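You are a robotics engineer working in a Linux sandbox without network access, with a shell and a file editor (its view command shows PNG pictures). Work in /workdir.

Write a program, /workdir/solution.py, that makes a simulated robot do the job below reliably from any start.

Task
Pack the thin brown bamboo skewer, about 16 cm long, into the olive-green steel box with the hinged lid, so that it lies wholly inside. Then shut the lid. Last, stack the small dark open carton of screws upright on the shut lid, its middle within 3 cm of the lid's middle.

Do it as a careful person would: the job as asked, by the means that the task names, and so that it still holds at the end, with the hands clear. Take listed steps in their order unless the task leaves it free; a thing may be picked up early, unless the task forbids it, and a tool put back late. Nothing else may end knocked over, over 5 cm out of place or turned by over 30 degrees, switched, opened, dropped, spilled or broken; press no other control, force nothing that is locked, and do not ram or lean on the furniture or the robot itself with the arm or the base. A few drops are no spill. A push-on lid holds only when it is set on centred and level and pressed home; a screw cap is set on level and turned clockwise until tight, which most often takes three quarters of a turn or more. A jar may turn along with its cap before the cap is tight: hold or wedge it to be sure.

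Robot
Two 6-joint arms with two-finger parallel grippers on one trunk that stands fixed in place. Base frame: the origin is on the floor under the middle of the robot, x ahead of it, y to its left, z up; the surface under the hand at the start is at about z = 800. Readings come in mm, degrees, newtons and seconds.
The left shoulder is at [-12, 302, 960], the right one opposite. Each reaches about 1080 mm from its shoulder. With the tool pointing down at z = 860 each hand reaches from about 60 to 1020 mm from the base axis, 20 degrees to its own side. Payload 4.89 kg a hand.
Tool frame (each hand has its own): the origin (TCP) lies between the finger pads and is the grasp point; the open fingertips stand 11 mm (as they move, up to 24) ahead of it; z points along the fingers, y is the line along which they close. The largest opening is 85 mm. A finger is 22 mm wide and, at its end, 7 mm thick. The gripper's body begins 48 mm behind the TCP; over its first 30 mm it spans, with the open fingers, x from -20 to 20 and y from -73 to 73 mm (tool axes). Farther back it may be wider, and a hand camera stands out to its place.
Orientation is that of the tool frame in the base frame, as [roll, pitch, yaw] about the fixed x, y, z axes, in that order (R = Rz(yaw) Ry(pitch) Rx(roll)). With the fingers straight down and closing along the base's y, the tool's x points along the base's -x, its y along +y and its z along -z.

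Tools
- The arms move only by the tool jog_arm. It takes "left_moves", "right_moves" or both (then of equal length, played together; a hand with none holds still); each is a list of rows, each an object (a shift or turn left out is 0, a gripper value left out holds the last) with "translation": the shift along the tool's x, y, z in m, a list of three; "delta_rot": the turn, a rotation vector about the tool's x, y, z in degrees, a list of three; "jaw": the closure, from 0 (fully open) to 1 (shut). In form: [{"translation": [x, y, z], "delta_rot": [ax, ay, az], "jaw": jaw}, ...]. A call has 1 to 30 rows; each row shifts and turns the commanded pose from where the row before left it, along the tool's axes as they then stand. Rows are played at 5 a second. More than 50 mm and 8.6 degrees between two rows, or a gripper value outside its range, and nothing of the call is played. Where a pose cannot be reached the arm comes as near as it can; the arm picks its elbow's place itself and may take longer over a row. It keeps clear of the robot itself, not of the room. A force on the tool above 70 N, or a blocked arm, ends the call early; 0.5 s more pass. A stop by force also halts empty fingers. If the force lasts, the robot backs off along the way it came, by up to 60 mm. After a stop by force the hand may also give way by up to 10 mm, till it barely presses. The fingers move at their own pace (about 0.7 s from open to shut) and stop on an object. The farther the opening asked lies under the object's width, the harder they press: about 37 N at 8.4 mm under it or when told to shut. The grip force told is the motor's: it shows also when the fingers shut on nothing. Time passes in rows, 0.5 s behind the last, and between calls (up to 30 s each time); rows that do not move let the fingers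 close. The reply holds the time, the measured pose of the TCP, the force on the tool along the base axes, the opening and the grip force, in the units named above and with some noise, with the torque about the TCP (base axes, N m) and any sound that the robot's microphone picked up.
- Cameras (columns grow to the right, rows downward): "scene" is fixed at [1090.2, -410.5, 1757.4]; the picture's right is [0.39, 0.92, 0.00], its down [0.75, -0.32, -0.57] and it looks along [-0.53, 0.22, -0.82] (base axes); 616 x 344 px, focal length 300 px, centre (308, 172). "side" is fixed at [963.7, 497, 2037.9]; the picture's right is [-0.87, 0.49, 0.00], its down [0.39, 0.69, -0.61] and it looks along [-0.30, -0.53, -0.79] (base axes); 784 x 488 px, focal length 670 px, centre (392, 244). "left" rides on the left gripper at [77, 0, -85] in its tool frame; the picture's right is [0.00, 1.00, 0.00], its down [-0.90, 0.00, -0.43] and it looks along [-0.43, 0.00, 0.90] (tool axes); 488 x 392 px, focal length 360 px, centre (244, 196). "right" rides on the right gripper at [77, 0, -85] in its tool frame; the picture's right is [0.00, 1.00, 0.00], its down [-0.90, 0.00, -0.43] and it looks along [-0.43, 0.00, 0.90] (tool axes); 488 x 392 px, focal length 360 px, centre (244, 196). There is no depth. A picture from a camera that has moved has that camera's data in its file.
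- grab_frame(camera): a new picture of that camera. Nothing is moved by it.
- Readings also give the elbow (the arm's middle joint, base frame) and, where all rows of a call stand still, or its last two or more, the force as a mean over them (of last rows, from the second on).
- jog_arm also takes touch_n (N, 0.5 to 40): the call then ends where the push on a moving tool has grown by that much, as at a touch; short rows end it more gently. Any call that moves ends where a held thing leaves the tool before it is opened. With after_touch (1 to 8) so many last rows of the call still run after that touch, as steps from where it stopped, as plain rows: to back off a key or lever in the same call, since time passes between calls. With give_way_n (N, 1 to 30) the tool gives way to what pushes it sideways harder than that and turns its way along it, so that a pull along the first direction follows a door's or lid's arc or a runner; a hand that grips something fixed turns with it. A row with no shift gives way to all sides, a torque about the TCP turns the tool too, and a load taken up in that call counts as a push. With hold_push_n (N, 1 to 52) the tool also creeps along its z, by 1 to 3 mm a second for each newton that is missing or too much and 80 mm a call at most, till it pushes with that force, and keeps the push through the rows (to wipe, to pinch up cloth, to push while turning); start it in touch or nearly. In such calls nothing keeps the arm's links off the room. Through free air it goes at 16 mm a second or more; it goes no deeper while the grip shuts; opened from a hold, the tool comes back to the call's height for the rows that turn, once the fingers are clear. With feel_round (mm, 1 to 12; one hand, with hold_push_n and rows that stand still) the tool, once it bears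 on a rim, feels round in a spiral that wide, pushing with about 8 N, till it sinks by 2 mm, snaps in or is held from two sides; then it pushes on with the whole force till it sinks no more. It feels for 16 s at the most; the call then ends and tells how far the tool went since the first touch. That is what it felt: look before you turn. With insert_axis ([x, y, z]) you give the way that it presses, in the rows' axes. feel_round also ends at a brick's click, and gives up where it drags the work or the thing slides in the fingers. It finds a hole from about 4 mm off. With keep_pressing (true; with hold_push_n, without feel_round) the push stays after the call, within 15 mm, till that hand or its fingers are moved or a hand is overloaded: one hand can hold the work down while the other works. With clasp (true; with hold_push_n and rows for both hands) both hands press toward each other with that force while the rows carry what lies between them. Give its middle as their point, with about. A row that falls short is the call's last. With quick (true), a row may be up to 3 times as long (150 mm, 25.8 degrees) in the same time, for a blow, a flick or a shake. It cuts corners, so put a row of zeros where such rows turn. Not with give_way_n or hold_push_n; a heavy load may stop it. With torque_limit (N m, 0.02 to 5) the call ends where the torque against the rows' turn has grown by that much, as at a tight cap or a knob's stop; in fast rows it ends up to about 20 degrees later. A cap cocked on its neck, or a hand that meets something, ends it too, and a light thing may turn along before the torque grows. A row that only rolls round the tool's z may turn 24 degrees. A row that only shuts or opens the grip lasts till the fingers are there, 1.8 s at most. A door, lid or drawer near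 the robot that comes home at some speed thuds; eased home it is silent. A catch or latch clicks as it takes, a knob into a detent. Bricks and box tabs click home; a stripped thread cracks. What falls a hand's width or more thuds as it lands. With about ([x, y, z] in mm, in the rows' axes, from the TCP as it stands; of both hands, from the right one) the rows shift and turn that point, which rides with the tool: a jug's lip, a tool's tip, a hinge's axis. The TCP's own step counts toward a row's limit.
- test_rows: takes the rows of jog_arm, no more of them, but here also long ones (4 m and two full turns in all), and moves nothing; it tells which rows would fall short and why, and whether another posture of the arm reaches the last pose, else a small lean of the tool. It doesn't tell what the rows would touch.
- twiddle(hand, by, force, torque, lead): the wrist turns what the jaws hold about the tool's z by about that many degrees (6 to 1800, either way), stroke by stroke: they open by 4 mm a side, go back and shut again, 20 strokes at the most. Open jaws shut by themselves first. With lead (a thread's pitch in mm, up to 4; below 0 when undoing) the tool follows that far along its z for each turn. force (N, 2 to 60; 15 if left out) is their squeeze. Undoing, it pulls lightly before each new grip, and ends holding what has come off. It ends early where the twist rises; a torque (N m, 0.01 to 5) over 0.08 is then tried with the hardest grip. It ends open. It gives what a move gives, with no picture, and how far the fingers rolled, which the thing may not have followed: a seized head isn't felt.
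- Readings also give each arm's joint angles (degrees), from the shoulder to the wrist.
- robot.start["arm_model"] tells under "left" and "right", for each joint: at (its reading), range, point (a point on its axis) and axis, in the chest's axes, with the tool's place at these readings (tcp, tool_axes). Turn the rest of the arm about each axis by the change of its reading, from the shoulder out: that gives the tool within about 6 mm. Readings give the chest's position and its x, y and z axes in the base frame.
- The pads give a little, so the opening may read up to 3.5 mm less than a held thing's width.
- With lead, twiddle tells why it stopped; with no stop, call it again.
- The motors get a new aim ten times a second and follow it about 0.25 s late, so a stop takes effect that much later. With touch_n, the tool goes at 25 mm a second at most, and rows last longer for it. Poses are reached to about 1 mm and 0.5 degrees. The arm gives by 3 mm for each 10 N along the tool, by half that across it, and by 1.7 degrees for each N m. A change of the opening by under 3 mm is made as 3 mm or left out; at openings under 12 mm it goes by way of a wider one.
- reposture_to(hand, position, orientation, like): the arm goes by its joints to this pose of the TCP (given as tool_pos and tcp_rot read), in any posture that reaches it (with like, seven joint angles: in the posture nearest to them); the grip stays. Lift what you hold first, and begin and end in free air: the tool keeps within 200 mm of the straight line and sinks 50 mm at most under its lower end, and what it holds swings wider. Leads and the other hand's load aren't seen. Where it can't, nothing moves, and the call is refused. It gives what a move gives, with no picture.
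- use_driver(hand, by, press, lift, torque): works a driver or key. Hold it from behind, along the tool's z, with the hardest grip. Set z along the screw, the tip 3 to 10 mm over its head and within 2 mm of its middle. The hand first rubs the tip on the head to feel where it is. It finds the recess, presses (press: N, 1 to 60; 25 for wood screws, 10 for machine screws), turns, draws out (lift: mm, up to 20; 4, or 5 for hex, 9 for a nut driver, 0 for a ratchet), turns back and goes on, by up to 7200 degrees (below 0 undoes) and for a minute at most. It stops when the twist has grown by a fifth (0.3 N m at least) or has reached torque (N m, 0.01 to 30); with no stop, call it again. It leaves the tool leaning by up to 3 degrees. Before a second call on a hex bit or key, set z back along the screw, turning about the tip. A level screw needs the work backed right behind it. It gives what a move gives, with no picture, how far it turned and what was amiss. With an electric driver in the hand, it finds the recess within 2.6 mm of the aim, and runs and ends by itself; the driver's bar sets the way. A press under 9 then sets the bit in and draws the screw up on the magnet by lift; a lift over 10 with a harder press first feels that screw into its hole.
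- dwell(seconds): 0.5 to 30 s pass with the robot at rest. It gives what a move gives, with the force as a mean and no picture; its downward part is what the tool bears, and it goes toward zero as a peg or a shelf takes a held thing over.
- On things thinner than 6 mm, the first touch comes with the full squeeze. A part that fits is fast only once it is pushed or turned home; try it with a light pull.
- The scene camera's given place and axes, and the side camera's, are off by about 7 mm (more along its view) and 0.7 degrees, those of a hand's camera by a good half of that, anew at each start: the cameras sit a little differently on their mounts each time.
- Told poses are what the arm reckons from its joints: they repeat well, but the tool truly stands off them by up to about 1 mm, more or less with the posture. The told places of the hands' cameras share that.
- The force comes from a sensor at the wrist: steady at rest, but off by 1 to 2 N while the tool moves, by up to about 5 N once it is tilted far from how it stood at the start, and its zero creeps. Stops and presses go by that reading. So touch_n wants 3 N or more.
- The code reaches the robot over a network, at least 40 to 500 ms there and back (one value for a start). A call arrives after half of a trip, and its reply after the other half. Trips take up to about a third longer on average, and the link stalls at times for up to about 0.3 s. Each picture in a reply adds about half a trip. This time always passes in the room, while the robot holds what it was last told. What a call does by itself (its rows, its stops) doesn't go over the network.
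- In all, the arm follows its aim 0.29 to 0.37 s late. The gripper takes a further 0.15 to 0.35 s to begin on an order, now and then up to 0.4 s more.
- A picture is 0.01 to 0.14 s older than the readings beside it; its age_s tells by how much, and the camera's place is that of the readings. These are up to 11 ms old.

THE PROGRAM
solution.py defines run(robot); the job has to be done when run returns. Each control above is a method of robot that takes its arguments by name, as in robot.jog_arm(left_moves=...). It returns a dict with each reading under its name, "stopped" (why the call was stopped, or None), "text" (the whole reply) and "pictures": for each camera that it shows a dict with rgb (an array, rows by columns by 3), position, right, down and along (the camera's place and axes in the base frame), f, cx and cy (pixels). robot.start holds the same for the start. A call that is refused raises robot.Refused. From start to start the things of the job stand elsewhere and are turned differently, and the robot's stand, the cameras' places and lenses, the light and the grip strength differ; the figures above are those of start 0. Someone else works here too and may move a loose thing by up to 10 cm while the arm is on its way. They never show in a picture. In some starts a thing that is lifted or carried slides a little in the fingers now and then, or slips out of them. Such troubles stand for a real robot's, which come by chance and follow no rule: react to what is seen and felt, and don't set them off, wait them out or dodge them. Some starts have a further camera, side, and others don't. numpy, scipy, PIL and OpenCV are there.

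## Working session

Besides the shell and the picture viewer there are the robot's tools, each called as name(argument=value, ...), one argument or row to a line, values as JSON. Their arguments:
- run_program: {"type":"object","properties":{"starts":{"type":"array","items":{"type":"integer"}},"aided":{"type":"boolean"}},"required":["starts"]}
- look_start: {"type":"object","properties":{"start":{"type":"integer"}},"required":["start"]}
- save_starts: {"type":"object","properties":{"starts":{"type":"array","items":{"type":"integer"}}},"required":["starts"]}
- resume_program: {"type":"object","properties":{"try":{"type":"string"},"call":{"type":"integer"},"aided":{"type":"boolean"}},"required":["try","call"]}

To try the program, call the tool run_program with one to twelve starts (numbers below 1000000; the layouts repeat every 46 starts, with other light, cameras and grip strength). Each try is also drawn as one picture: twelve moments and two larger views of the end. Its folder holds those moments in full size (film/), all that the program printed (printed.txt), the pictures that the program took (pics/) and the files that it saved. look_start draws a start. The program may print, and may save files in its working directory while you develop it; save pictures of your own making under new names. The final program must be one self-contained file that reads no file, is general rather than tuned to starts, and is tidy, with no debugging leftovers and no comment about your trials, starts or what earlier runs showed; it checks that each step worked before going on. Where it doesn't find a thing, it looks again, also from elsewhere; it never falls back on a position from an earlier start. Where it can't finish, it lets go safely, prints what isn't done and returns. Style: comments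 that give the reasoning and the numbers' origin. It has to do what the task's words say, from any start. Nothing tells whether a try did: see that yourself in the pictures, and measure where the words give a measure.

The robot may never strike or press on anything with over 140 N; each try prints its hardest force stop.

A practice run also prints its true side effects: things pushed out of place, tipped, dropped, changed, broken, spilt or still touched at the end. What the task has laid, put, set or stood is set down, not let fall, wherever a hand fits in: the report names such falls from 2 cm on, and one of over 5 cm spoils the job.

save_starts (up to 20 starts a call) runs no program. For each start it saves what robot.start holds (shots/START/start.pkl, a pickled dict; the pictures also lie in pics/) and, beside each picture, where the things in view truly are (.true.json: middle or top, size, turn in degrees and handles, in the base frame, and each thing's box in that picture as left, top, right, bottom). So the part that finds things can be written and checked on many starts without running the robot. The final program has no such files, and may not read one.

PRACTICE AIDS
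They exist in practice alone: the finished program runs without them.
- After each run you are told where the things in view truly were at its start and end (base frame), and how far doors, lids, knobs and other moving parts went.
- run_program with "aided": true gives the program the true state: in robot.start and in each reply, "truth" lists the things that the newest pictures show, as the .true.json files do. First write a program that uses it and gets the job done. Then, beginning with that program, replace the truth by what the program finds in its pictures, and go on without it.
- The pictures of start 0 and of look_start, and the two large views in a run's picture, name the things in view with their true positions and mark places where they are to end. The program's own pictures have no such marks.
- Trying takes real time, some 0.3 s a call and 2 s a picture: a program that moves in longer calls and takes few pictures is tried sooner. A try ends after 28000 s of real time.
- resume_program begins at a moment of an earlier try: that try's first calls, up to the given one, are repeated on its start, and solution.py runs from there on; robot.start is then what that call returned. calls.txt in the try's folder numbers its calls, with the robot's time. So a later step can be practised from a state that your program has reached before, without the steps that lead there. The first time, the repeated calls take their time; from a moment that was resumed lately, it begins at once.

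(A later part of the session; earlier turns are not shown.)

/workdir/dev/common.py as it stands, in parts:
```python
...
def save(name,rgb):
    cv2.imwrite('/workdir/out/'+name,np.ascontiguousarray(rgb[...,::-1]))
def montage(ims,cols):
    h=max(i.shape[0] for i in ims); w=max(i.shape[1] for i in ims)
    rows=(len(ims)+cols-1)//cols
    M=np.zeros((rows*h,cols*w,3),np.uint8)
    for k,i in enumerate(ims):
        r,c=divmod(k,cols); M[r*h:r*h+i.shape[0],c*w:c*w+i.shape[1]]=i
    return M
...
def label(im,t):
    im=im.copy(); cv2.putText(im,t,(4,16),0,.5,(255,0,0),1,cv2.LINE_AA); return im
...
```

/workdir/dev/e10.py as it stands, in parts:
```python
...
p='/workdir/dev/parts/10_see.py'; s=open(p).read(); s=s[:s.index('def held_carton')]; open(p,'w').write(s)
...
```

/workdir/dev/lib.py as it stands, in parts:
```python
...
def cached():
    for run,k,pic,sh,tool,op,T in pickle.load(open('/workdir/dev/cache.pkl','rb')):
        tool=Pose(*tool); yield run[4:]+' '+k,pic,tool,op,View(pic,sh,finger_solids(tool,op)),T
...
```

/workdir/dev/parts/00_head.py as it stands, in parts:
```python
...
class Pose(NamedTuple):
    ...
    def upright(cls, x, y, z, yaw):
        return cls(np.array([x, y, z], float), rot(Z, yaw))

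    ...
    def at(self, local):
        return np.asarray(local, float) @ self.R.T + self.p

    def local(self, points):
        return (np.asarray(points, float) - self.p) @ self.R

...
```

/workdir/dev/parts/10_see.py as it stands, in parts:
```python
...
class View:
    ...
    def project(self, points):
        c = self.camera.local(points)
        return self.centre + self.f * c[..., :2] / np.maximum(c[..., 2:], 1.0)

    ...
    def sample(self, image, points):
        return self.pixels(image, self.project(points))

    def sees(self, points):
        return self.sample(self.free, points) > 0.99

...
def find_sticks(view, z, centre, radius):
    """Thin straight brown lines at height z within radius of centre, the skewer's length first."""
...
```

```bash
cd /workdir/dev; head -c 29000 parts/40_job.py
```

```text
# ----------------------------------------------------------------------------- grips
class Cargo(NamedTuple):
    """A thing to carry. Its frame stands on its underside, with x along its length."""
    name: str
    width: float        # between the pads
    opening: float      # of the fingers as they come and go
    put_rises: tuple    # heights over its place, best first, from which the hand looks before it sinks
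    balls: np.ndarray
    grips: list         # (cost, tool pose in the thing's frame)


def grip_at(point, pitch, pads):
    """Tool pose that has its own point pads at point, closing across x, the camera's side raised by pitch."""
    axes = pointing_down(X) @ rot(Y, pitch)
    return Pose(np.asarray(point, float) - axes @ pads, axes)


# The very tips take the skewer: a pitched hand with their lower corner. Light film lies under its
# middle and would crumple or come along, so the grip is near an end.
SKEWER = Cargo("skewer", 2 * SKEWER_RADIUS, 18.0, (235, 150),
               beads((-SKEWER_LENGTH / 2, 0, 6), (SKEWER_LENGTH / 2, 0, 6), 6),
               [(pitch - 0.03 * along,
                 grip_at((along, 0, SKEWER_RADIUS), pitch, (-min(pitch, 9), 0, tip_length(4) - SKEWER_RADIUS)))
                for pitch, along in lattice((0, 9, 18, 27), (-57, 57))])
# 30 mm up, the pads cover the carton's widest part, and their slim ends fit beside the lid's handle.
CARTON = Cargo("carton", 2 * CARTON_HALF[1], FULL_OPENING, (100, 65),
               beads((-25, 0, 30), (25, 0, 30), 38),
               [(abs(pitch) + 0.5 * abs(along) + 3 * (height - 30), grip_at((along, 0, height), pitch, (0, 0, 0)))
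                for pitch, along, height in lattice((0, -12, 12, 24), (0, 20), (30, 35))])

# The carton's middle goes this far toward the hinge from the box's, so that a finger, opened by
# 4 mm, fits between it and the handle. 30 mm are allowed, less 5 for the error of seeing.
STACK_OFFSET, STACK_TOLERANCE = 17.0, 25.0
HANDLE_OPENING = 20.0      # leaves 6 mm to the bar on each side, and as much to the lid


def handle_grip(box, angle, side, open_lean, shut_lean, pitch):
    """Tool pose on the handle's bar with the lid at angle, the tips 10 mm past the bar's middle.

    The bar rolls between the pads, so the hand only has to lean back enough to clear the open lid.
    """
    lean = shut_lean + (open_lean - shut_lean) * angle / LID_OPEN
    axes = box.R @ rot(X, -lean) @ pointing_down(side * X) @ rot(Y, pitch)
    return Pose(lid_frame(box, angle).at(BAR) - 14 * axes[:, 2], axes)


def peep_past_carton(above, goal):
    """The pose above the goal, slid along it till the lid's end shows beyond the held carton.

    The carton leaves only the top quarter of the picture free; that looks 3 degrees back from the tool's z.
    """
    eye, ray = goal.local(above.at(CAMERA_AT)), goal.R.T @ above.R @ rot(Y, -3) @ Z
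    seen = eye[0] - eye[2] * ray[0] / ray[2]
    return above.shifted((LID_HALF[0] - seen) * goal.R[:, 0])


def both_ways(pose):
    return [pose, pose.turned(Z, 180)]


# ----------------------------------------------------------------------------- the job
class Job:
    def __init__(self, robot):
        self.robot = robot
        self.hands = [Hand(robot, side) for side in ("right", "left")]
        self.active = None
        self.parked = []
        self.start_views = [hand.start_view for hand in self.hands] + [View(robot.start["pictures"]["scene"])]
        self.box, self.lid_angle = None, LID_OPEN
        self.last_seen = {}         # name of a cargo: pose where it was last seen or let go
        self.cargo, self.taken_at = None, None
        self.tried = []             # (hand, pose) of each grasp begun so far
        self.setbacks = 0

    # ------------------------------------------------------------------------- getting about
    @staticmethod
    def rest_pose(hand):
        """High up beside the robot, where the arm hides nothing and leaves the other one room."""
        outward = np.sign(hand.chain.base[1])
        rest = Pose(hand.chain.base + [340, 200 * outward, 270], pointing_down((-1, -0.6 * outward)))
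        return rest if hand.load is None else Pose(rest.p, hand.pose.headed(rest.yaw).R)

    def robot_obstacles(self, hand):
        other = next(h for h in self.hands if h is not hand)
        resting = other.chain.balls(other.chain.solve(self.rest_pose(other)), other.balls())
        trunk = block(Pose(np.zeros(3), np.eye(3)), 0, [45 + SELF_MARGIN, 45 + SELF_MARGIN, 2000])
        return [trunk, cloud(np.vstack(resting) + [0, 0, 0, ARM_MARGIN])]

    def box_obstacles(self):
        if self.box is None:        # it may be anywhere
            return [below(TABLE_Z + OPEN_HEIGHT)]
        return [block(self.box, Z * BOX_HALF[2], BOX_HALF), *lid_obstacles(self.box, self.lid_angle)]

    def obstacles(self, hand):
        return self.robot_obstacles(hand) + self.box_obstacles()

    def route(self, hand, goal, opening, start=None, load=None):
        """A way through free air to goal, from the hand's pose or from start; None if there is none."""
        joints = hand.joints if start is None else hand.chain.solve(start)
        balls = hand.balls(opening) if load is None else np.vstack([hand_balls(opening), load])
        if not hand.chain.can_follow([goal], balls, self.obstacles(hand), 5):
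            return None
        obstacles = self.obstacles(hand) + [below(CLUTTER_Z)]
        # If it can, the way also clears the box wherever someone may have slid it meanwhile.
        height = OPEN_HEIGHT if self.lid_angle else LID_TOP + BAR[2]
        slid = [block(self.box, 0, [BOX_HALF[0] + 100, BOX_HALF[1] + 160, height])] if self.box else []
        for others in (obstacles + slid, obstacles):
            path = hand.chain.route(joints, hand.pose if start is None else start, goal, balls, others)
            if path:
                return path
        return None

    def park(self, hand):
        if hand not in self.parked:
            path = self.route(hand, self.rest_pose(hand), hand.opening)
            if path is None:
                raise Setback(f"the {hand.side} arm has no free way to its rest")
            hand.go(path)
            self.parked.append(hand)

    def travel(self, hand, path, opening=None):
        """Take the other arm out of the way, then go."""
        self.park(next(h for h in self.hands if h is not hand))
        self.active, self.parked = hand, [h for h in self.parked if h is not hand]
        hand.go(path, opening)

    def change_cost(self, hand):
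        return 0 if self.active in (hand, None) else 1

    def retry_cost(self, hand, pose):
        """How often a grasp like this has been begun before; then another one is the better bet."""
        return sum(h is hand and np.linalg.norm(p.p - pose.p) < 30 and np.linalg.norm(p.R - pose.R) < 0.5
                   for h, p in self.tried)

    # ------------------------------------------------------------------------- finding
    def look_at(self, point, distance):
        """A hand's view down on point from about that far. After each setback it is from another side."""
        options, depths, box = [], np.linspace(0, 1, 30), self.box_obstacles()
        # The carton would fill the picture and must not be tipped, so then the other hand looks.
        for hand in [h for h in self.hands if h.load is None or self.cargo is not CARTON]:
            wanted = hand.pose.yaw + 100 * self.setbacks
            for tilt, heading, extra in lattice((10, 25, 40, 52), range(0, 360, 30), (0, 80, 160)):
                axes = pointing_down(rot(Z, heading) @ X) @ rot(Y, CAMERA_TILT - tilt)
                pose = Pose(point - axes @ (CAMERA_AT + (distance + extra) * rot(Y, -CAMERA_TILT) @ Z), axes)
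                # How far the box juts into the cone of sight, which is as wide as the skewer is long.
                ray = np.linspace(pose.at(CAMERA_AT), point, len(depths))
                hidden = max(0, *((80 * depths - obstacle(ray)).max() for obstacle in box))
                cost = (4 * tilt + 0.6 * extra + 0.3 * abs((heading - wanted + 180) % 360 - 180) + 3 * hidden
                        + 70 * self.change_cost(hand) + 0.1 * flat_distance(pose.p, hand.chain.base))
                if max(pose.p[0], pose.at(-200 * Z)[0]) < LOOKOUT_X:
                    options.append((cost, hand, pose))
        for _, hand, pose in sorted(options, key=lambda option: option[0]):
            opening = FULL_OPENING if hand.load is None else None
            obstacles = self.obstacles(hand) + [below(CLUTTER_Z)]
            path = hand.chain.can_follow([pose], hand.balls(opening), obstacles, 20) and self.route(hand, pose, opening)
            if path:
                self.travel(hand, path, opening)
                return hand.look()
        return None

    def overviews(self):
        """Sets of wide views: those of the start, then new ones from high over the bench, part by part."""
        yield self.start_views
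        for x, y in ((620, -80), (520, -380), (520, 300), (850, -150), (850, 150)):
            view = self.look_at(np.array([x, y, TABLE_Z]), 520)
            if view:
                yield [view]

    def search(self, name, last, guess, sight):
        """Look closely where the thing last was, then wherever the wide views suggest it."""
        found = last and sight(last)
        for views in () if found else self.overviews():
            found = next(filter(None, map(sight, guess(views))), None)
            if found:
                break
        if not found:
            raise Setback(f"the {name} was not found")
        return found

    def find_box(self):
        last = self.box
        self.box, self.lid_angle, _ = self.search("box", last, lambda views: guess_box(views, self.lid_angle)[:1],
                                                  lambda rough: self.sight_box(rough, last))

    def sight_box(self, rough, last):
        for _ in range(2):
            view = self.look_at(rough.p + 60 * Z, 370)
            fits = [fit_box(view, pose, angle, 24) for angle in (LID_OPEN, 0.0)
                    for pose in [rough] + guess_box([view], angle)] if view else []
            # Shut, the box looks alike both ways round, but nobody turns it that far.
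            fits = [fit for fit in fits if fit.lid_angle or not last or fit.pose.R[:, 0] @ last.R[:, 0] > 0]
            if not fits:
                return None
            fit = max(fits, key=lambda option: option.support)
            trace('box', fit.pose, fit.support, fit.lid_angle)
            if fit.support > 0.7 and flat_distance(fit.pose.p, rough.p) < 60:
                return fit
            rough = fit.pose
        return None

    def refit_box(self, view):
        """Correct the box's pose from a view just before touching it; False if it has been moved."""
        fit = fit_box(view, self.box, self.lid_angle, 10)
        trace('refit', fit.pose, fit.support, fit.lid_angle)
        if fit.support < 0.6 or flat_distance(fit.pose.p, self.box.p) > 10:
            return False
        self.box, self.lid_angle, _ = fit
        return True

    def find_skewer(self):
        def guess(views):
            sticks = [stick for view in views for stick in find_sticks(view, TABLE_Z + 2, (700, 0), 600)]
            return [stick.pose for stick in sticks if stick.length > 110 or not all(stick.closed)][:3]

        def sight(rough):
            for _ in range(2):
                view = self.look_at(rough.p, 330)
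                sticks = find_sticks(view, TABLE_Z + 3, rough.p, 240) if view else []
                trace('sticks', [(s.pose, round(s.length), s.closed) for s in sticks])
                if not sticks:
                    return None
                rough = sticks[0].pose
                # The point tapers out of sight, so the skewer measures up to 20 mm short.
                if all(sticks[0].closed) and sticks[0].length > SKEWER_LENGTH - 24:
                    return rough
            return None

        self.last_seen["skewer"] = self.search("skewer", self.last_seen.get("skewer"), guess, sight)
        return self.last_seen["skewer"]

    def find_carton(self):
        def sight(rough):
            for _ in range(2):
                view = self.look_at(rough.p + 40 * Z, 290)
                if not view:
                    return None
                on_lid = [pose for pose in guess_carton([view], TABLE_Z + LID_TOP) if self.over_box(pose.p)]
                fits = [fit_carton(view, pose, 20) for pose in [rough] + guess_carton([view]) + on_lid]
                carton, support = max(fits, key=lambda fit: fit[1])
                trace('carton', carton, support)
                if support < 0.5:
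                    return None
                if flat_distance(carton.p, rough.p) < 70:
                    self.refit_box(view)
                    return carton
                rough = carton
            return None

        self.last_seen["carton"] = self.search("carton", self.last_seen.get("carton"), guess_carton, sight)
        return self.last_seen["carton"]

    def over_box(self, points, margin=0.0):
        return np.all(np.abs(self.box.local(points)[..., :2]) < BOX_HALF[:2] - margin)

    def bare_spots(self):
        """Places between the arms where the bench is bare for a thing and the fingers round it."""
        view = self.look_at(np.array([620.0, 30.0, TABLE_Z]), 520)
        patch = lattice(np.arange(-95, 96, 5), np.arange(-60, 61, 5), [0])
        spots = [Pose.upright(x, y, TABLE_Z, yaw)
                 for x, y, yaw in lattice(range(480, 781, 40), range(-200, 281, 40), (0, 60, 120))]
        spots = [spot for spot in spots if view and view.bare(spot.at(patch))]
        return sorted(spots, key=lambda spot: flat_distance(spot.p, 600 * X)
                      + 3 * max(260 - flat_distance(spot.p, self.box.p), 0))

    # ------------------------------------------------------------------------- planning
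    def plan_put(self, hand, cargo, held, goals, fixtures, start=None):
        """The way to a pose over one of the goals, for a thing that has the pose held in the tool frame.

        Returns the tool's pose at that goal, and the way; None if there is none.
        """
        obstacles = self.robot_obstacles(hand) + fixtures
        for rise, goal in itertools.product(cargo.put_rises, goals):
            put = goal @ held.inverse
            above = put.shifted(rise * Z)
            if hand.chain.can_follow([put, put.toward(above, 0.2), above], hand_balls(cargo.width), obstacles, 3):
                lookout = peep_past_carton(above, goal) if cargo is CARTON else above
                path = self.route(hand, lookout, cargo.width, start, carried(cargo.balls, held))
                if path:
                    return put, path
        return None

    def plan_take(self, cargo, pose, goals, fixtures):
        """The plainest grip with which one hand can take the thing at pose and set it at one of the goals."""
        options = [(cost + 8 * self.change_cost(hand) + 12 * self.retry_cost(hand, way @ grip)
                    + 0.01 * flat_distance(pose.p, hand.chain.base), hand, way @ grip, grip.inverse)
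                   for hand, way, (cost, grip) in itertools.product(self.hands, both_ways(pose), cargo.grips)]
        options.sort(key=lambda option: option[0])
        obstacles = {hand: self.obstacles(hand) for hand in self.hands}
        for margin in (12, 5):
            for _, hand, take, held in options:
                # At full stretch the hand can only rise while it draws in.
                above = next((above for above in (hand.chain.lifted(take, RISE, inward) for inward in (0, 50))
                              if hand.chain.can_follow([take], hand_balls(cargo.opening), obstacles[hand], margin)
                              and hand.chain.can_follow([take.toward(above, t) for t in (0.3, 0.65, 1)],
                                                        hand_balls(FULL_OPENING), obstacles[hand], margin)), None)
                path = (above and self.plan_put(hand, cargo, held, goals, fixtures, above)
                        and self.route(hand, above, FULL_OPENING))
                if path:
                    return hand, take, held, path
        return None

    # ------------------------------------------------------------------------- carrying
    def carry(self, cargo, pose, find, goals, fixtures):
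        """Take the thing at pose to one of goals(), by way of a bare spot if no one grip does it."""
        plan = self.plan_take(cargo, pose, goals(), fixtures())
        if plan is None:
            for spot in self.bare_spots()[:12]:
                plan = (self.plan_take(cargo, spot, goals(), fixtures())
                        and self.plan_take(cargo, pose, both_ways(spot), self.box_obstacles()))
                if plan:
                    trace('relay', spot)
                    hand, held = self.take(cargo, *plan)
                    self.put(hand, cargo, held, lambda: both_ways(spot), self.box_obstacles, at_box=False)
                    plan = self.plan_take(cargo, find(), goals(), fixtures())
                    break
        if plan is None:
            raise Setback(f"no arm can bring the {cargo.name} to the box")
        hand, held = self.take(cargo, *plan)
        self.put(hand, cargo, held, goals, fixtures, at_box=True)

    def take(self, cargo, hand, take, held, path):
        """Take the thing and lift it. Returns the hand and the thing's pose in the tool frame."""
        trace('take', hand.side, take, held.inverse)
        self.tried.append((hand, take))
        self.travel(hand, path, FULL_OPENING)
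        above = path[-1]
        (self.close_on_skewer if cargo is SKEWER else self.close_on_carton)(hand, take, held, above)
        hand.grip(0)
        trace('width', hand.opening)
        if not hand.holds(cargo.width):
            hand.grip(cargo.opening)        # before rising, lest something else comes along
            raise Setback(f"the fingers missed the {cargo.name}")
        self.cargo, self.taken_at, hand.load = cargo, hand.pose, carried(cargo.balls, held)
        hand.line(hand.pose.shifted(12 * Z), step=5)
        hand.line(Pose(above.p, hand.pose.R), step=15)
        self.check_hold(hand)
        return hand, held

    def check_hold(self, hand):
        if not hand.holds(self.cargo.width):
            raise Setback(f"the {self.cargo.name} has slipped out")

    def close_on_skewer(self, hand, take, held, above):
        """Bring the open fingertips down on the bench on both sides of the skewer."""
        hand.line(take.toward(above, 0.3))
        expected = take @ held
        sticks = [stick for stick in find_sticks(hand.look(), TABLE_Z + 3, expected.p, 110)
                  if np.abs(expected.local(stick.ends)[:, 1]).max() < 15]
        trace('last', [(stick.pose, stick.length, stick.closed) for stick in sticks])
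        if not sticks:
            raise Setback("the skewer is no longer where it was seen")
        # Its line is corrected; how far along it the fingers are shows once it is held.
        (x0, y0, _), (x1, y1, _) = expected.local(sticks[0].ends)
        slope = (y1 - y0) / (x1 - x0)
        correction = Pose.upright(0, y0 - slope * x0, 0, np.degrees(np.arctan(slope)))
        take = expected @ correction @ held.inverse
        hand.grip(SKEWER.opening)
        hand.line(take.shifted(14 * Z), step=10)
        # Pads that don't bear on the bench ride over so thin a thing.
        if not hand.bear_down(24, 2.0):
            raise Setback("the fingers didn't reach the bench")

    def close_on_carton(self, hand, take, held, above):
        """Bring the open fingers down on both sides of the carton."""
        hand.line(take.toward(above, 0.7))
        expected = take @ held
        carton, support = fit_carton(hand.look(), expected, 12)
        trace('last', carton, support)
        if support < 0.4:
            raise Setback("the carton is no longer where it was seen")
        take = carton @ held.inverse
        hand.line(take.shifted(48 * Z), step=10)
        if hand.probe(take) and hand.pose.p[2] > take.p[2] + 6:
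            raise Setback("a finger met something beside the carton")

    def put(self, hand, cargo, held, goals, fixtures, at_box):
        """Set the held thing down at one of goals(), which follow the box if that is moved."""
        for _ in range(3):
            plan = self.plan_put(hand, cargo, held, goals(), fixtures())
            if plan is None:
                raise Setback(f"the {hand.side} arm can't set the {cargo.name} down")
            put, path = plan
            self.travel(hand, path)
            self.check_hold(hand)
            view = hand.look()
            if cargo is SKEWER:
                held = held_skewer(view, hand.pose, held)
            else:
                view.mask((hand.pose @ held).at(corners(Z * CARTON_HALF[2], CARTON_HALF + 1)))
            trace('held', held.inverse)
            if not at_box or self.refit_box(view):
                break
            self.find_box()
        else:
            raise Setback("the box could not be made out under the hand")
        put = min((goal @ held.inverse for goal in goals()), key=lambda pose: np.linalg.norm(pose.R - put.R))
        above = Pose(np.r_[put.p[:2], hand.pose.p[2]], put.R)
        hand.line(above, put.shifted(45 * Z), step=12)
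        # The carton weighs 6 N, which the lid has to take over.
        touched = hand.bear_down(55, 1.0 if cargo is SKEWER else 5.0)
        trace('touch', hand.pose, put)
        if not touched or hand.pose.p[2] > put.p[2] + 16:
            raise Setback(f"the {cargo.name} didn't come down where it should")
        self.release(hand, hand.pose @ held)
        hand.line(Pose(hand.pose.p + 45 * Z, put.R), above, step=12)

    def release(self, hand, pose):
        if self.cargo is SKEWER:
            hand.follow([hand.pose.shifted(1.5 * Z)])       # so that the tips don't drag on the floor
        hand.grip(max(self.cargo.width + 8, 14))
        self.last_seen[self.cargo.name] = Pose.upright(*pose.p[:2], self.level(pose.p), pose.yaw)
        self.cargo, hand.load = None, None

    def level(self, point):
        return TABLE_Z + (LID_TOP if self.box and not self.lid_angle and self.over_box(point) else 0)

    def nudge(self, carton, goals):
        """Slide the carton along its length, out from beside the box, till the fingers fit round it."""
        view = self.look_at(carton.p, 420)
        for distance, way in itertools.product(range(40, 181, 20), both_ways(carton)):
            # The carton itself hides the first 25 mm of the bench ahead.
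            ahead = way.at(lattice(CARTON_HALF[0] + np.arange(25, distance + 10, 5), np.arange(-25, 26, 5), [0]))
            if not (view and view.bare(ahead) and self.plan_take(CARTON, way.shifted(distance * way.R[:, 0]), goals, [])):
                continue
            for hand, side in itertools.product(sorted(self.hands, key=self.change_cost), (1, -1)):
                # The back of a shut finger pushes; it stands 15 mm off the hand's axis there.
                begin = way @ Pose(np.array([-CARTON_HALF[0] - 30, 0, 38]), pointing_down(side * Y))
                end = begin.shifted((distance + 15) * way.R[:, 0])
                stroke = [begin.shifted(RISE * Z), begin, begin.toward(end, 0.5), end, end.shifted(RISE * Z)]
                path = (hand.chain.can_follow(stroke, hand_balls(0), self.obstacles(hand), 5)
                        and self.route(hand, stroke[0], 0))
                if path:
                    trace('nudge', hand.side, begin, end)
                    self.travel(hand, path, 0)
                    hand.line(begin.shifted(60 * Z))
                    if hand.probe(begin) or hand.probe(end, touch=20):
                        raise Setback("something is in the way of sliding the carton")
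                    hand.line(end.shifted(-10 * way.R[:, 0]), stroke[-1], step=10)
                    self.last_seen[CARTON.name] = way.shifted(distance * way.R[:, 0])
                    return True
        return False

    # ------------------------------------------------------------------------- the lid
    def plan_swing(self, angles):
        """The hand, its grip on the handle and its way there, so that it can follow the lid through the angles."""
        def cost(hand, side, open_lean, shut_lean, pitch):
            grasp = handle_grip(self.box, angles[0], side, open_lean, shut_lean, pitch)
            return (1.5 * (30 - open_lean) + abs(shut_lean) / 3 + 0.7 * abs(pitch)
                    + 8 * self.change_cost(hand) + 20 * self.retry_cost(hand, grasp))

        options = sorted(itertools.product(self.hands, (1, -1), (30, 22, 15), (0, 20, -20), (0, 15, -15, 30)),
                         key=lambda option: cost(*option))
        for hand, *grip in options:
            arc = [handle_grip(self.box, angle, *grip) for angle in angles]
            before, after = (pose.shifted(-70 * pose.R[:, 2]) for pose in (arc[0], arc[-1]))
            if hand.chain.can_follow([before, *arc[::3], after], hand_balls(HANDLE_OPENING), self.robot_obstacles(hand), 5):
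                path = self.route(hand, before, HANDLE_OPENING)
                if path:
                    return hand, grip, path
        raise Setback("no arm can follow the lid's handle")

    def swing_lid(self, goal):
        """Lead the lid by its handle to the angle goal, since it would slam if it were let fall."""
        angles = np.linspace(self.lid_angle, goal, 29)
        hand, grip, path = self.plan_swing(angles)
        trace('swing', hand.side, grip)
        self.tried.append((hand, handle_grip(self.box, angles[0], *grip)))
        self.travel(hand, path, HANDLE_OPENING)
        if not self.refit_box(hand.look()):
            raise Setback("the box is no longer where it was seen")
        arc = [handle_grip(self.box, angle, *grip) for angle in np.linspace(self.lid_angle, goal, len(angles))]
        if not hand.can_reach(arc):
            raise Setback(f"the {hand.side} arm would fall short half way round")
        hand.line(arc[0].shifted(-35 * arc[0].R[:, 2]), step=12)
        if hand.probe(arc[0]) and np.linalg.norm(hand.pose.p - arc[0].p) > 6:
            raise Setback("a finger met the lid or its handle")
        hand.grip(0)
        trace('width', hand.opening, hand.force)
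        if not hand.holds(2 * BAR_RADIUS):
            hand.grip(HANDLE_OPENING)
            raise Setback("the fingers missed the handle")
        if not hand.follow(arc[1:-1], touch_n=15):
            # The last degrees go by touch, and a little beyond, so that the lid is home when let go.
            hand.probe(handle_grip(self.box, goal + np.sign(goal - self.lid_angle) * 2, *grip), 10, step=0.7)
        trace('swung', hand.pose, arc[-1], hand.force)
        gaps = [np.linalg.norm(hand.pose.p - pose.p) for pose in arc]
        if gaps[-1] > 7:
            hand.follow(arc[np.argmin(gaps)::-1], touch_n=15)       # back to where it rests by itself
        hand.grip(HANDLE_OPENING)
        if gaps[-1] > 7:
            raise Setback("something stops the lid")
        self.lid_angle = goal
        self.back_off(hand)

    # ------------------------------------------------------------------------- the three steps
    def pack(self):
        def goals():
            return both_ways(self.box.shifted(BOX_FLOOR * Z))

        def fixtures():
            # The closed hand just fits between the long walls, along the box and in its middle.
            ends = [block(self.box, [sign * (BOX_HALF[0] - BOX_WALL / 2), 0, BOX_HALF[2]], [BOX_WALL / 2, *BOX_HALF[1:]])
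                    for sign in (-1, 1)]
            return ends + lid_obstacles(self.box, self.lid_angle)

        def packed(skewer):
            # Looked at from above, an end that lay on the rim would seem to be beyond the floor's edge.
            return self.over_box(skewer.at(np.outer((-1, 1), X) * (SKEWER_LENGTH / 2 - 8)))

        self.find_box()
        if not self.lid_angle:
            self.swing_lid(LID_OPEN)
        skewer = self.find_skewer()
        if not packed(skewer):
            self.carry(SKEWER, skewer, self.find_skewer, goals, fixtures)
            if not packed(self.find_skewer()):
                raise Setback("the skewer isn't inside the box")

    def shut(self):
        self.find_box()
        if self.lid_angle:
            self.swing_lid(0.0)
            self.find_box()
        if self.lid_angle:
            raise Setback("the lid is still open")

    def stack(self):
        def goals():
            return both_ways(self.box @ Pose.upright(0, STACK_OFFSET, LID_TOP, 0))

        def stacked(carton):
            return carton.p[2] > TABLE_Z + LID_TOP / 2 and flat_distance(carton.p, self.box.p) < STACK_TOLERANCE

        if self.setbacks:
            self.shut()
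        carton = self.find_carton()
        if not stacked(carton):
            if not self.plan_take(CARTON, carton, goals(), []) and self.nudge(carton, goals()):
                carton = s
```

```bash
cd /workdir/dev; tail -c +28800 parts/40_job.py; ls; cat build.py; cat lib.py; cat ed.py; cat devtail.py 2>/dev/null
```

```text
elf.shut()
        carton = self.find_carton()
        if not stacked(carton):
            if not self.plan_take(CARTON, carton, goals(), []) and self.nudge(carton, goals()):
                carton = self.find_carton()
            self.carry(CARTON, carton, self.find_carton, goals, list)
            if not stacked(self.find_carton()):
                raise Setback("the carton isn't on the lid's middle")

    # ------------------------------------------------------------------------- after a setback
    @staticmethod
    def back_off(hand):
        """Draw the hand back along its fingers, the way it came, till it is over all low things."""
        distance = max(70.0, CLUTTER_Z + 50 - hand.pose.p[2])
        hand.follow(spaced([hand.pose, hand.pose.shifted(-distance * hand.pose.R[:, 2])], 12))

    def recover(self):
        """Get the working hand empty and clear; what it still holds goes back to where it was taken."""
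        hand = next((h for h in self.hands if h.load is not None), self.active)
        if self.cargo and not hand.holds(self.cargo.width):
            point = hand.pose.p
            self.last_seen[self.cargo.name] = Pose.upright(*point[:2], self.level(point), hand.pose.yaw)
            self.cargo, hand.load = None, None
        if hand and hand.pose.p[2] < TABLE_Z + 230:
            self.back_off(hand)
        if self.cargo:
            over = self.taken_at.shifted(30 * Z)
            path = self.route(hand, hand.chain.lifted(over, 100, 40), self.cargo.width)
            if path:
                self.travel(hand, path)
                hand.line(over)
            if not hand.bear_down(hand.pose.p[2] - TABLE_Z, 1.0):
                raise Setback(f"the {self.cargo.name} can't be set down")
            self.release(hand, hand.pose)
            self.back_off(hand)

    def attempt(self, step):
        """Do the step, with new tries after setbacks. Returns the last setback, or None when it is done."""
        trouble, self.setbacks = None, 0
        while self.setbacks < TRIES:
            try:
                if trouble:
                    self.recover()
                step()
                return None
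            except Setback as setback:
                print(f"Setback: {setback}.")
                trouble, self.setbacks = setback, self.setbacks + 1
        return trouble

    def leave(self):
        if self.setbacks == TRIES:
            self.recover()
        for hand in self.hands:
            self.park(hand)


def run(robot):
    job = Job(robot)
    steps = {"pack the skewer": job.pack, "shut the lid": job.shut, "stack the carton": job.stack}
    for number, step in enumerate(steps.values()):
        trouble = job.attempt(step)
        if trouble:
            print(f"Not done, because {trouble}: {', '.join(list(steps)[number:])}.")
            break
    else:
        print("Done: the skewer is packed, the lid shut and the carton stacked on it.")
    try:
        job.leave()
    except Setback as setback:
        print(f"The arms are not at rest: {setback}.")
build.py
cache.pkl
cache.py
col.py
common.py
devtail.py
e1.py
e10.py
e11.py
e2.py
e3.py
e4.py
e5.py
e6.py
e7.py
e8.py
e9.py
ed.py
feas.py
feas2.py
kin.py
lg.py
lib.py
m.py
mot.py
ov.py
ov2.py
parts
q.py
sm.py
st.py
t1.py
x1.py
import glob,sys,re
src=''.join(open(f).read() for f in sorted(glob.glob('/workdir/dev/parts/*.py')))
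if len(sys.argv)>1 and sys.argv[1]=='final':
    src=''.join(l for l in src.splitlines(True) if not re.match(r'\s*trace\(',l))
else:
    src+=open('/workdir/dev/devtail.py').read()
open('/workdir/solution.py','w').write(src)
import glob
exec(''.join(open(f).read() for f in sorted(glob.glob('/workdir/dev/parts/*.py'))))
from common import *
def tool_of(d,side): return Pose(np.array(d[side+'_tool_pos']),Rotation.from_euler('xyz',d[side+'_tcp_rot'],degrees=True).as_matrix())
def wrap(a,m=360): return (a+m/2)%m-m/2
def cached():
    for run,k,pic,sh,tool,op,T in pickle.load(open('/workdir/dev/cache.pkl','rb')):
        tool=Pose(*tool); yield run[4:]+' '+k,pic,tool,op,View(pic,sh,finger_solids(tool,op)),T
def true_carton(T):
    c=T['box of wood screws']; return Pose.upright(*(np.array(c['centre'])-26*Z),c['yaw'])
def true_box(T):
    t=T['steel battery box']; return Pose.upright(*t['centre'][:2],800,t['yaw'])
def sub(part,*pairs):
    import glob
    p=glob.glob('/workdir/dev/parts/%s*'%part)[0]; s=open(p).read()
    for a,b in zip(pairs[::2],pairs[1::2]):
        assert s.count(a)==1,(s.count(a),a)
        s=s.replace(a,b)
    open(p,'w').write(s)
def between(part,a,b,new):
    import glob
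    p=glob.glob('/workdir/dev/parts/%s*'%part)[0]; s=open(p).read()
    assert s.count(a)==1,(s.count(a),a)
    i=s.index(a); j=s.index(b,i+1)
    open(p,'w').write(s[:i]+new+s[j:])


# ---- development only
import pickle, time
LOG=[]; STATE={'n':0}
def fmt(a):
    if isinstance(a,Pose):
        e=Rotation.from_matrix(a.R).as_euler('xyz',degrees=True)
        return '(%.1f %.1f %.1f|%.0f %.0f %.1f)'%(*a.p,*e)
    if isinstance(a,(list,tuple)): return '['+' '.join(map(fmt,a))+']'
    if isinstance(a,(float,np.floating)): return '%.2f'%a
    return str(a)
def trace(*a): LOG.append('%s %s'%(STATE.get('clock'),' '.join(map(fmt,a))))
NAMES={'long bamboo skewer':'sk','steel battery box':'box','battery box lid':'lid','box of wood screws':'ct'}
class Spy:
    def __init__(s,robot): s.r=robot; s.start=robot.start; s.Refused=robot.Refused; s.last=dict(robot.start)
    def jog_arm(s,**k):
        r=s.r.jog_arm(**k); s.last.update(r); STATE['clock']=r['clock']
        h=[l for l in r['text'].split('\n') if l.startswith('heard') or 'out of reach' in l]
        if 'out of reach' in r['text']: trace('   q',r['left_joint angles'],r['right_joint angles'])
        if h or (r['stopped'] and 'as was asked' not in r['stopped']): trace('   !!',h,r['stopped'])
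        return r
    def test_rows(s,**k):
        r=s.r.test_rows(**k); trace('   test',r['text']); return r
    def grab_frame(s,camera):
        r=s.r.grab_frame(camera=camera); d=dict(s.last,**r); d.pop('arm_model',None)
        pickle.dump(d,open('g%02d_%s.pkl'%(STATE['n'],camera),'wb'))
        trace('  pic %d %s'%(STATE['n'],camera),*['%s %s %s'%(NAMES[t['name']],t['centre'],t.get('yaw',t.get('now'))) for t in r.get('truth',[]) if t['name'] in NAMES])
        STATE['n']+=1
        return r
_run=run
def run(robot):
    t=time.process_time()
    try: _run(Spy(robot))
    finally:
        trace('cpu',time.process_time()-t)
        open('log.txt','w').write('\n'.join(LOG)+'\n')
```

```bash
cd /workdir/dev; cat ov2.py; cat cache.py; cat sm.py; cat lg.py; cat m.py; python3 lg.py 015_start7 0 400 | cut -c1-220
```

```text
from lib import *
import sys
def mkview(run,k):
    G=grabs(run); s=int(run.split('start')[1])
    side=k.split('_')[1]
    best=(np.zeros(3),0)
    for kk,d in G.items():
        if kk>k: break
        if kk.endswith(side) and d[side+'_grip_width']>83:
            sh,su=camera_shift(d['pictures'][side],tool_of(d,side),d[side+'_grip_width'])
            if su>max(best[1],.6): best=(sh,su)
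    d=G[k]; tool=tool_of(d,side)
    return d,tool,View(d['pictures'][side],tool.R@best[0],finger_solids(tool,d[side+'_grip_width'])),best
def last_truth(run,k,name):
    t=None
    for kk,d in grabs(run).items():
        for x in d.get('truth',[]):
            if x['name']==name and (kk<=k or t is None): t=x
    return t
if __name__=='__main__':
  ims=[]
  for a in sys.argv[1:]:
    if '_' in a: run=a; G=grabs(a); continue
    k=[k for k in G if int(k[1:].split('_')[0])==int(a)][0]
    d,tool,v,best=mkview(run,k); print(k,best)
    t=last_truth(run,k,'steel battery box'); l=last_truth(run,k,'battery box lid')
    box=Pose.upright(*t['centre'][:2],800,t['yaw']); ang=l['now']
    im=cv2.resize(list(d['pictures'].values())[0]['rgb'],None,fx=1.5,fy=1.5,interpolation=cv2.INTER_CUBIC)
    f,_,su=fit_box(v,box,ang,10)
    for b,c in ((box,(255,0,0)),(f,(0,0,255))):
        for uv in v.project(outline(v,box_solids(b,ang))[0]): cv2.circle(im,tuple(np.int32((uv+.5)*1.5)),1,c,-1)
    print(box.local(f.p).round(1),su)
    ims.append(label(im,run[4:]+k))
  save('m.png',montage(ims,min(2,len(ims))))
from st import *
out=[]
for run in sys.argv[1:]:
    for k,d,tool,op,v,T in views(run):
        out.append((run,k,list(d['pictures'].values())[0],v.camera.p-list(d['pictures'].values())[0]['position'],tuple(tool),op,T))
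pickle.dump(out,open('cache.pkl','wb')); print(len(out))
# one line a run: true end state from the last pictures, and notable log lines
import sys,glob,re,os
from common import *
for d in sorted(sum((glob.glob('/workdir/runs/%s*'%a) for a in sys.argv[1:]),[])):
    run=os.path.basename(d); L=open(d+'/log.txt').read().split('\n')
    T={}
    for k,g in grabs(run).items():
        for x in g.get('truth',[]): T[x['name']]=x
    out=''
    if 'box of wood screws' in T:
        b=T['steel battery box']; c=T['box of wood screws']; l=T['battery box lid']; s=T['long bamboo skewer']
        a=np.radians(b['yaw']); R=np.array([[np.cos(a),np.sin(a)],[-np.sin(a),np.cos(a)]])
        out='sk %s ct %s d=%.0f z=%.0f'%((R@(np.array(s['centre'])-b['centre'])[:2]).round(),(R@(np.array(c['centre'])-b['centre'])[:2]).round(),np.linalg.norm((np.array(c['centre'])-l['centre'])[:2]),c['centre'][2])
    sup=lambda key:min([float(re.search(r'\) ([\d.]+)',l).group(1)) for l in L if re.match(r'\S+ %s \('%key,l)]+[9])
    print(run,out,'pics',sum(' pic ' in l for l in L),'relay'*any('relay' in l for l in L),'nudge'*any('nudge' in l for l in L),'box',sup('box'),'last',sup('last'),L[-2])
    for l in L:
        if '!!' in l or ' q ' in l or 'short' in l: print('     ',l[:230])
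import sys,re
prev={}
for l in open('/workdir/runs/%s/log.txt'%sys.argv[1]).read().split('\n')[int(sys.argv[2]):int(sys.argv[3])]:
    if ' pic ' in l:
        head=re.match(r'.*pic \d+ \w+',l).group(0); out=''
        for n,v in re.findall(r'(sk|box|lid|ct) (\[.*?\] \S+)',l):
            if prev.get(n)!=v: out+=' %s %s'%(n,v.replace('.0','').replace(',','')); prev[n]=v
        l=head+out
    print(l.replace('800.0|0 0','|').replace('True','T').replace('False','F')[:170])
from common import *
import sys
ims=[]
for a in sys.argv[1:]:
    if '_' in a: G=grabs(a); run=a; continue
    k=[k for k in G if int(k[1:].split('_')[0])==int(a)][0]
    ims.append(label(list(G[k]['pictures'].values())[0]['rgb'],run[4:]+' '+k))
save('m.png',montage(ims,min(4,len(ims))))
5.6   pic 0 left sk [946 -84 802] -51 box [601 36 842] 64 lid [527 73 949] 105 ct [618 -205 826] -90
5.6 box (604.4 36.0 | 64.2) 0.91 105.00
8.3   pic 1 left
8.3 sticks [[(956.7 -88.1 | -50.0) 145 [T T]]]
11.2   pic 2 left
11.2 relay (760.0 0.0 | 60.0)
11.2 take left (921.1 -45.6 826.4|180 -18 -50.0) (-55.5 0.0 26.4|180 -18 0.0)
18.8   pic 3 left
18.8 last [[(942.3 -75.4 | -50.3) 130.00 [T F]]]
29.0 width 4.00
44.4   pic 4 left sk [754 -9 1038] 60
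44.4 held (-55.5 0.0 26.4|180 -18 0.0)
53.0 touch (731.8 -48.3 827.0|180 -18 59.8) (732.3 -48.0 826.4|180 -18 60.0)
62.0   pic 5 left sk [754 -9 802] 60
62.0 sticks [[(756.9 -6.6 | 60.0) 144 [T T]] [(644.8 7.0 | 63.8) 112 [F T]]]
62.0 take left (785.4 42.7 824.8|180 0 60.0) (57.0 0.0 24.8|180 0 0.0)
66.0   pic 6 left
66.0 last [[(759.7 -1.0 | 59.9) 135.00 [F T]]]
74.0 width 4.00
78.0    !! [] stopped in row 9 (left hand): the held thing left the tool; the commanded pose is now the measured one
83.6   pic 7 left sk [762 -2 802] 59
83.6 box (603.2 35.2 | 64.0) 1.00 105.00
87.8   pic 8 left
87.8 sticks [[(767.5 3.4 | 59.7) 148 [T T]] [(648.9 24.4 | 64.2) 128 [T T]] [(649.0 24.7 | 64.2) 128 [T T]]]
87.8 take left (738.7 -45.8 824.8|-180 0 -120.3) (57.0 0.0 24.8|180 0 0.0)
91.2   pic 9 left
91.2 last [[(763.2 -1.9 | 59.6) 144.00 [T F]]]
99.4 width 4.00
109.4   pic 10 left sk [605 41 1039] -116
109.4 held (57.0 0.0 24.8|180 0 0.0)
109.4 refit (601.1 35.5 | 64.0) 0.85 105.00
119.0 touch (626.0 85.0 830.2|180 0 63.9) (626.1 86.7 828.8|180 0 64.0)
129.6   pic 11 left sk [603 39 806] -116
129.6 sticks [[(606.4 37.0 | 64.2) 154 [T T]] [(580.9 126.0 | 64.9) 110 [T T]]]
131.2   pic 12 left
131.2 box (603.4 35.7 | 64.2) 1.00 105.00
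131.2 swing left [1 30 0 0]
135.4   pic 13 left
135.4 refit (603.1 34.9 | 64.3) 0.89 105.00
135.4    test every row is in reach
141.3 width 8.00 [-0.3 -0.5  1. ]
153.9 swung (639.8 17.6 929.6|-180 0 64.2) (639.1 17.5 932.5|180 0 64.3) [ 1.6 -0.2  0.9]
158.9   pic 14 left sk [606 39 806] -116 box [604 36 842] 64 lid [606 35 890] -0
158.9 box (603.5 36.0 | 64.7) 1.00 0.00
162.2   pic 15 left
162.2 carton (617.1 -205.4 | 90.3) 1.00
162.2 refit (604.8 43.8 | 64.3) 0.98 0.00
162.2 take left (617.1 -205.4 830.0|180 0 90.3) (0.0 0.0 30.0|180 0 0.0)
166.6   pic 16 left
166.6 last (618.5 -206.3 | 90.4) 0.94
174.0 width 72.00
180.5   pic 17 left ct [604 86 1015] -116
180.5 held (0.0 0.0 30.0|180 0 0.0)
180.5 refit (603.8 36.1 | 64.4) 0.54 0.00
190.7   pic 18 right ct [398 618 1217] 31
190.7 box (602.2 38.0 | 64.3) 1.00 0.00
201.1   pic 19 left ct [603 81 1005] -116
201.1 held (0.0 0.0 30.0|180 0 0.0)
201.1 refit (603.9 36.3 | 64.4) 0.56 0.00
211.2   pic 20 right ct [395 618 1211] 31
211.2 box (602.9 38.8 | 64.4) 1.00 0.00
226.9   pic 21 left box [603 36 842] 64 lid [605 35 890] -0 ct [603 78 917] -111
226.9 box (605.7 34.6 | 64.7) 0.99 0.00
230.8   pic 22 left
230.8 carton (605.2 79.0 891.0|0 0 69.6) 0.96
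230.8 refit (606.9 38.4 | 65.0) 0.91 0.00
230.8 take left (612.2 97.7 921.0|180 0 69.6) (20.0 0.0 30.0|180 0 0.0)
239.0   pic 23 left
239.0 last (602.9 76.9 891.0|0 0 69.5) 0.79
246.6 width 72.00
251.7   pic 24 left ct [598 61 1016] -115
251.7 held (20.0 0.0 30.0|180 0 0.0)
251.7 refit (603.6 36.2 | 64.4) 0.64 0.00
261.4 touch (597.1 61.4 921.7|180 0 64.3) (596.9 61.6 921.0|180 0 64.4)
269.2   pic 25 left ct [588 45 917] -116
269.2 carton (589.3 43.7 891.0|0 0 64.9) 0.84
269.2 refit (606.0 35.0 | 64.8) 1.00 0.00
274.0 cpu 7.59
```

```bash
cd /workdir/dev; cat st.py | head -40; cat > e12.py <<'EOF'
from lib import *
import sys
def skew(T):
    s=T.get('long bamboo skewer'); 
    return s and Pose.upright(*s['centre'],s['yaw'])
rows=[]
for name,pic,tool,op,v,T in cached():
    s=skew(T)
    if not s or s.p[2]>815: continue
    lid=T.get('battery box lid',{}).get('now',105)
    if lid<50: continue
    # where does the camera look?
    uv=v.project(s.p); 
    vis=v.sees(s.at(np.outer(np.linspace(-77,77,15),X))).mean()
    st=find_sticks(v,803,s.p,240)
    for k in st:
        d=np.abs(s.local(k.ends)[:,1]).max()
        pts=np.linspace(*k.ends,30)
        rows.append((d<14,name,round(k.length),k.closed,np.median(v.sample(v.light,pts)).round(2),np.median(v.sample(v.brown,pts)).round(2),round(s.p[2])))
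    if vis==1 and not any(np.abs(s.local(k.ends)[:,1]).max()<14 and k.length>130 for k in st): print('missed',name,s.p,round(np.linalg.norm(v.camera.p-s.p)),[round(k.length) for k in st])
t=[r for r in rows if r[0]]; f=[r for r in rows if not r[0]]
print(len(t),len(f))
for z in (802,806):
    a=np.array([r[4:6] for r in t if abs(r[6]-z)<2]); print(z,np.percentile(a,[0,5,50,95,100],axis=0).T.round(2))
for r in f: print(r[1:])
EOF
python3 e12.py
```

```text
from lib import *
import sys
def views(run):
    s=int(run.split('start')[1]); S={k:([np.zeros(3)],[.01]) for k in('left','right')}; T={}
    G=grabs(run)
    for k,d in G.items():
        for x in d.get('truth',[]): T.setdefault(x['name'],x)
    for k,d in G.items():
        side=k.split('_')[1]; tool=tool_of(d,side); op=d[side+'_grip_width']
        for x in d.get('truth',[]): T[x['name']]=x
        if op>83:
            sh,su=camera_shift(d['pictures'][side],tool,op); S[side][0].append(sh); S[side][1].append(su**10)
        sh=np.average(S[side][0],axis=0,weights=S[side][1])
        yield k,d,tool,op,View(d['pictures'][side],tool.R@sh,finger_solids(tool,op)),dict(T)
if __name__=='__main__':
  E={}
  for run in sys.argv[1:]:
    for k,d,tool,op,v,T in views(run):
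        t=T['steel battery box']; box=Pose.upright(*t['centre'][:2],800,t['yaw']); ang=round(T['battery box lid']['now'])
        if 60<op<80:
            c=T['box of wood screws']; v.mask(Pose.upright(*(np.array(c['centre'])-26*Z),c['yaw']).at(corners(Z*26,CARTON_HALF+1)))
        elif not v.sees(box.p+60*Z) and op>80: continue
        f,_,su=fit_box(v,box,ang,10)
        if su>.55:
            kind=('open' if ang else 'shut')+('far' if op>80 else 'strip' if op>60 else 'near')
            E.setdefault(kind,[]).append([*box.local(f.p)[:2],wrap(f.yaw-box.yaw),su,*((f.p-box.p)@tool.headed(tool.yaw).R)[:2]])
  for k,e in E.items(): e=np.array(e); print(k,len(e),'mean',e.mean(0).round(2),'sd',e.std(0).round(2),'max',abs(e).max(0).round(1))
missed start3 g12_left [554. 214. 806.] 381 []
missed start43 g06_right [443. 105. 806.] 323 [119, 61]
missed start43 g07_right [443. 105. 806.] 327 [54]
missed start43 g11_left [443. 105. 806.] 389 [137]
missed start0 g06_right [533. -66. 806.] 387 []
missed start1 g06_right [467. 101. 806.] 387 [86]
missed start5 g06_left [473. 469. 806.] 391 []
missed start6 g06_right [598.   0. 802.] 483 [100]
missed start6 g09_right [617.  32. 802.] 442 [63, 52]
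missed start7 g10_left [594.  25. 806.] 383 [149, 149]
missed start9 g06_right [552. -81. 806.] 383 []
missed start10 g10_left [629. 279. 806.] 377 [56, 54]
missed start28 g08_left [573. 120. 806.] 392 []
missed start5 g06_left [472. 468. 806.] 392 []
missed start7 g13_left [603.  39. 806.] 380 [145, 116]
missed start10 g10_left [630. 284. 806.] 378 [56, 54]
missed start15 g14_left [504.   5. 806.] 373 []
missed start40 g22_left [507. 494. 806.] 322 []
missed start40 g33_left [507. 494. 806.] 518 []
missed start40 g34_left [507. 494. 806.] 321 [117]
missed start40 g37_left [507. 494. 806.] 420 [56]
130 63
802 [[0.39 0.47 0.58 0.62 0.65]
 [0.1  0.14 0.23 0.26 0.3 ]]
806 [[0.25 0.28 0.44 0.54 0.6 ]
 [0.19 0.2  0.22 0.24 0.25]]
('start20 g05_left', 150, (False, True), np.float32(0.43), np.float32(0.04), 802)
('start3 g05_left', 115, (True, True), np.float32(0.41), np.float32(0.05), 802)
('start3 g07_left', 52, (False, True), np.float32(0.56), np.float32(0.12), 802)
('start4 g02_left', 74, (False, True), np.float32(0.46), np.float32(0.06), 802)
('start4 g07_left', 119, (True, True), np.float32(0.44), np.float32(0.12), 806)
('start43 g06_right', 119, (True, True), np.float32(0.59), np.float32(0.19), 806)
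('start43 g06_right', 61, (True, True), np.float32(0.65), np.float32(0.16), 806)
('start43 g07_right', 54, (True, True), np.float32(0.29), np.float32(0.1), 806)
('start43 g08_right', 119, (True, True), np.float32(0.27), np.float32(0.08), 806)
('start43 g09_right', 114, (True, True), np.float32(0.59), np.float32(0.19), 806)
('start43 g09_right', 60, (True, True), np.float32(0.65), np.float32(0.16), 806)
('start43 g11_left', 137, (True, False), np.float32(0.33), np.float32(0.08), 806)
('start0 g02_right', 160, (False, True), np.float32(0.41), np.float32(0.07), 802)
('start1 g06_right', 86, (True, True), np.float32(0.35), np.float32(0.1), 806)
('start5 g02_left', 56, (False, True), np.float32(0.39), np.float32(0.06), 802)
('start6 g03_right', 153, (False, True), np.float32(0.45), np.float32(0.05), 802)
('start6 g03_right', 152, (False, True), np.float32(0.45), np.float32(0.05), 802)
('start6 g05_right', 50, (True, True), np.float32(0.4), np.float32(0.06), 802)
('start6 g14_right', 60, (False, True), np.float32(0.67), np.float32(0.2), 806)
('start6 g16_left', 50, (True, True), np.float32(0.6), np.float32(0.06), 806)
('start7 g08_left', 106, (True, True), np.float32(0.25), np.float32(0.05), 806)
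('start7 g10_left', 149, (False, True), np.float32(0.42), np.float32(0.06), 806)
('start7 g10_left', 149, (False, True), np.float32(0.42), np.float32(0.06), 806)
('start9 g02_right', 52, (False, False), np.float32(0.36), np.float32(0.08), 802)
('start10 g05_right', 106, (True, False), np.float32(0.53), np.float32(0.06), 802)
('start10 g08_right', 152, (True, False), np.float32(0.67), np.float32(0.2), 806)
('start10 g10_left', 56, (True, False), np.float32(0.55), np.float32(0.06), 806)
('start10 g10_left', 54, (True, True), np.float32(0.31), np.float32(0.06), 806)
('start28 g06_left', 82, (True, True), np.float32(0.34), np.float32(0.09), 806)
('start28 g07_left', 77, (True, True), np.float32(0.29), np.float32(0.08), 806)
('start28 g07_left', 56, (True, True), np.float32(0.07), np.float32(0.15), 806)
('start5 g02_left', 80, (False, True), np.float32(0.4), np.float32(0.05), 802)
('start6 g03_right', 57, (False, False), np.float32(0.41), np.float32(0.06), 802)
('start6 g05_right', 98, (False, True), np.float32(0.58), np.float32(0.07), 802)
('start6 g10_left', 51, (True, True), np.float32(0.61), np.float32(0.06), 806)
('start7 g05_left', 112, (False, True), np.float32(0.5), np.float32(0.1), 802)
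('start7 g08_left', 128, (True, True), np.float32(0.51), np.float32(0.12), 802)
('start7 g08_left', 128, (True, True), np.float32(0.52), np.float32(0.12), 802)
('start7 g11_left', 106, (True, True), np.float32(0.29), np.float32(0.05), 806)
('start7 g13_left', 145, (False, True), np.float32(0.42), np.float32(0.06), 806)
('start7 g13_left', 116, (True, True), np.float32(0.41), np.float32(0.06), 806)
('start10 g03_right', 127, (False, True), np.float32(0.43), np.float32(0.04), 802)
('start10 g05_right', 82, (True, True), np.float32(0.44), np.float32(0.12), 802)
('start10 g05_right', 51, (False, True), np.float32(0.07), np.float32(0.16), 802)
('start10 g06_right', 116, (False, False), np.float32(0.44), np.float32(0.07), 802)
('start10 g08_right', 148, (True, False), np.float32(0.68), np.float32(0.2), 806)
('start10 g10_left', 56, (False, True), np.float32(0.55), np.float32(0.06), 806)
('start10 g10_left', 54, (True, True), np.float32(0.31), np.float32(0.06), 806)
('start28 g06_left', 91, (True, True), np.float32(0.32), np.float32(0.09), 806)
('start28 g07_left', 106, (True, True), np.float32(0.3), np.float32(0.07), 806)
('start28 g07_left', 77, (True, True), np.float32(0.27), np.float32(0.08), 806)
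('start28 g07_left', 56, (True, True), np.float32(0.07), np.float32(0.16), 806)
('start15 g05_left', 86, (True, True), np.float32(0.2), np.float32(0.13), 802)
('start15 g12_left', 87, (True, False), np.float32(0.54), np.float32(0.11), 806)
('start15 g13_left', 112, (False, True), np.float32(0.18), np.float32(0.08), 806)
('start15 g13_left', 90, (True, True), np.float32(0.55), np.float32(0.07), 806)
('start15 g13_left', 50, (True, True), np.float32(0.7), np.float32(0.13), 806)
('start44 g03_left', 103, (True, True), np.float32(0.4), np.float32(0.05), 802)
('start44 g10_left', 118, (True, True), np.float32(0.21), np.float32(0.06), 806)
('start40 g02_left', 73, (False, True), np.float32(0.42), np.float32(0.06), 802)
('start40 g34_left', 117, (True, True), np.float32(0.14), np.float32(0.04), 806)
('start40 g37_left', 56, (True, True), np.float32(0.84), np.float32(0.1), 806)
('start40 g40_left', 112, (True, False), np.float32(0.42), np.float32(0.07), 806)
```

```bash
cd /workdir/dev; cat > e13.py <<'EOF'
from lib import *
import sys
want=sys.argv[1:]
ims=[];done=set()
for name,pic,tool,op,v,T in cached():
    if name.replace(' ','_') in want and name not in done:
        done.add(name)
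        s=T['long bamboo skewer']; p=np.array(s['centre'],float)
        im=pic['rgb'].copy(); b=np.repeat(np.uint8(v.brown/.3*255)[...,None],3,2)
        for k in find_sticks(v,803,p,240):
            for uv in v.project(k.ends): cv2.circle(b,tuple(np.int32(uv)),5,(255,0,0),1)
        ims+= [label(im,name),b]
save('m.png',montage(ims,4))
EOF
python3 e13.py start43_g06_right start40_g22_left start40_g34_left start7_g08_left start28_g07_left start43_g07_right
```

```text
(no output)
```

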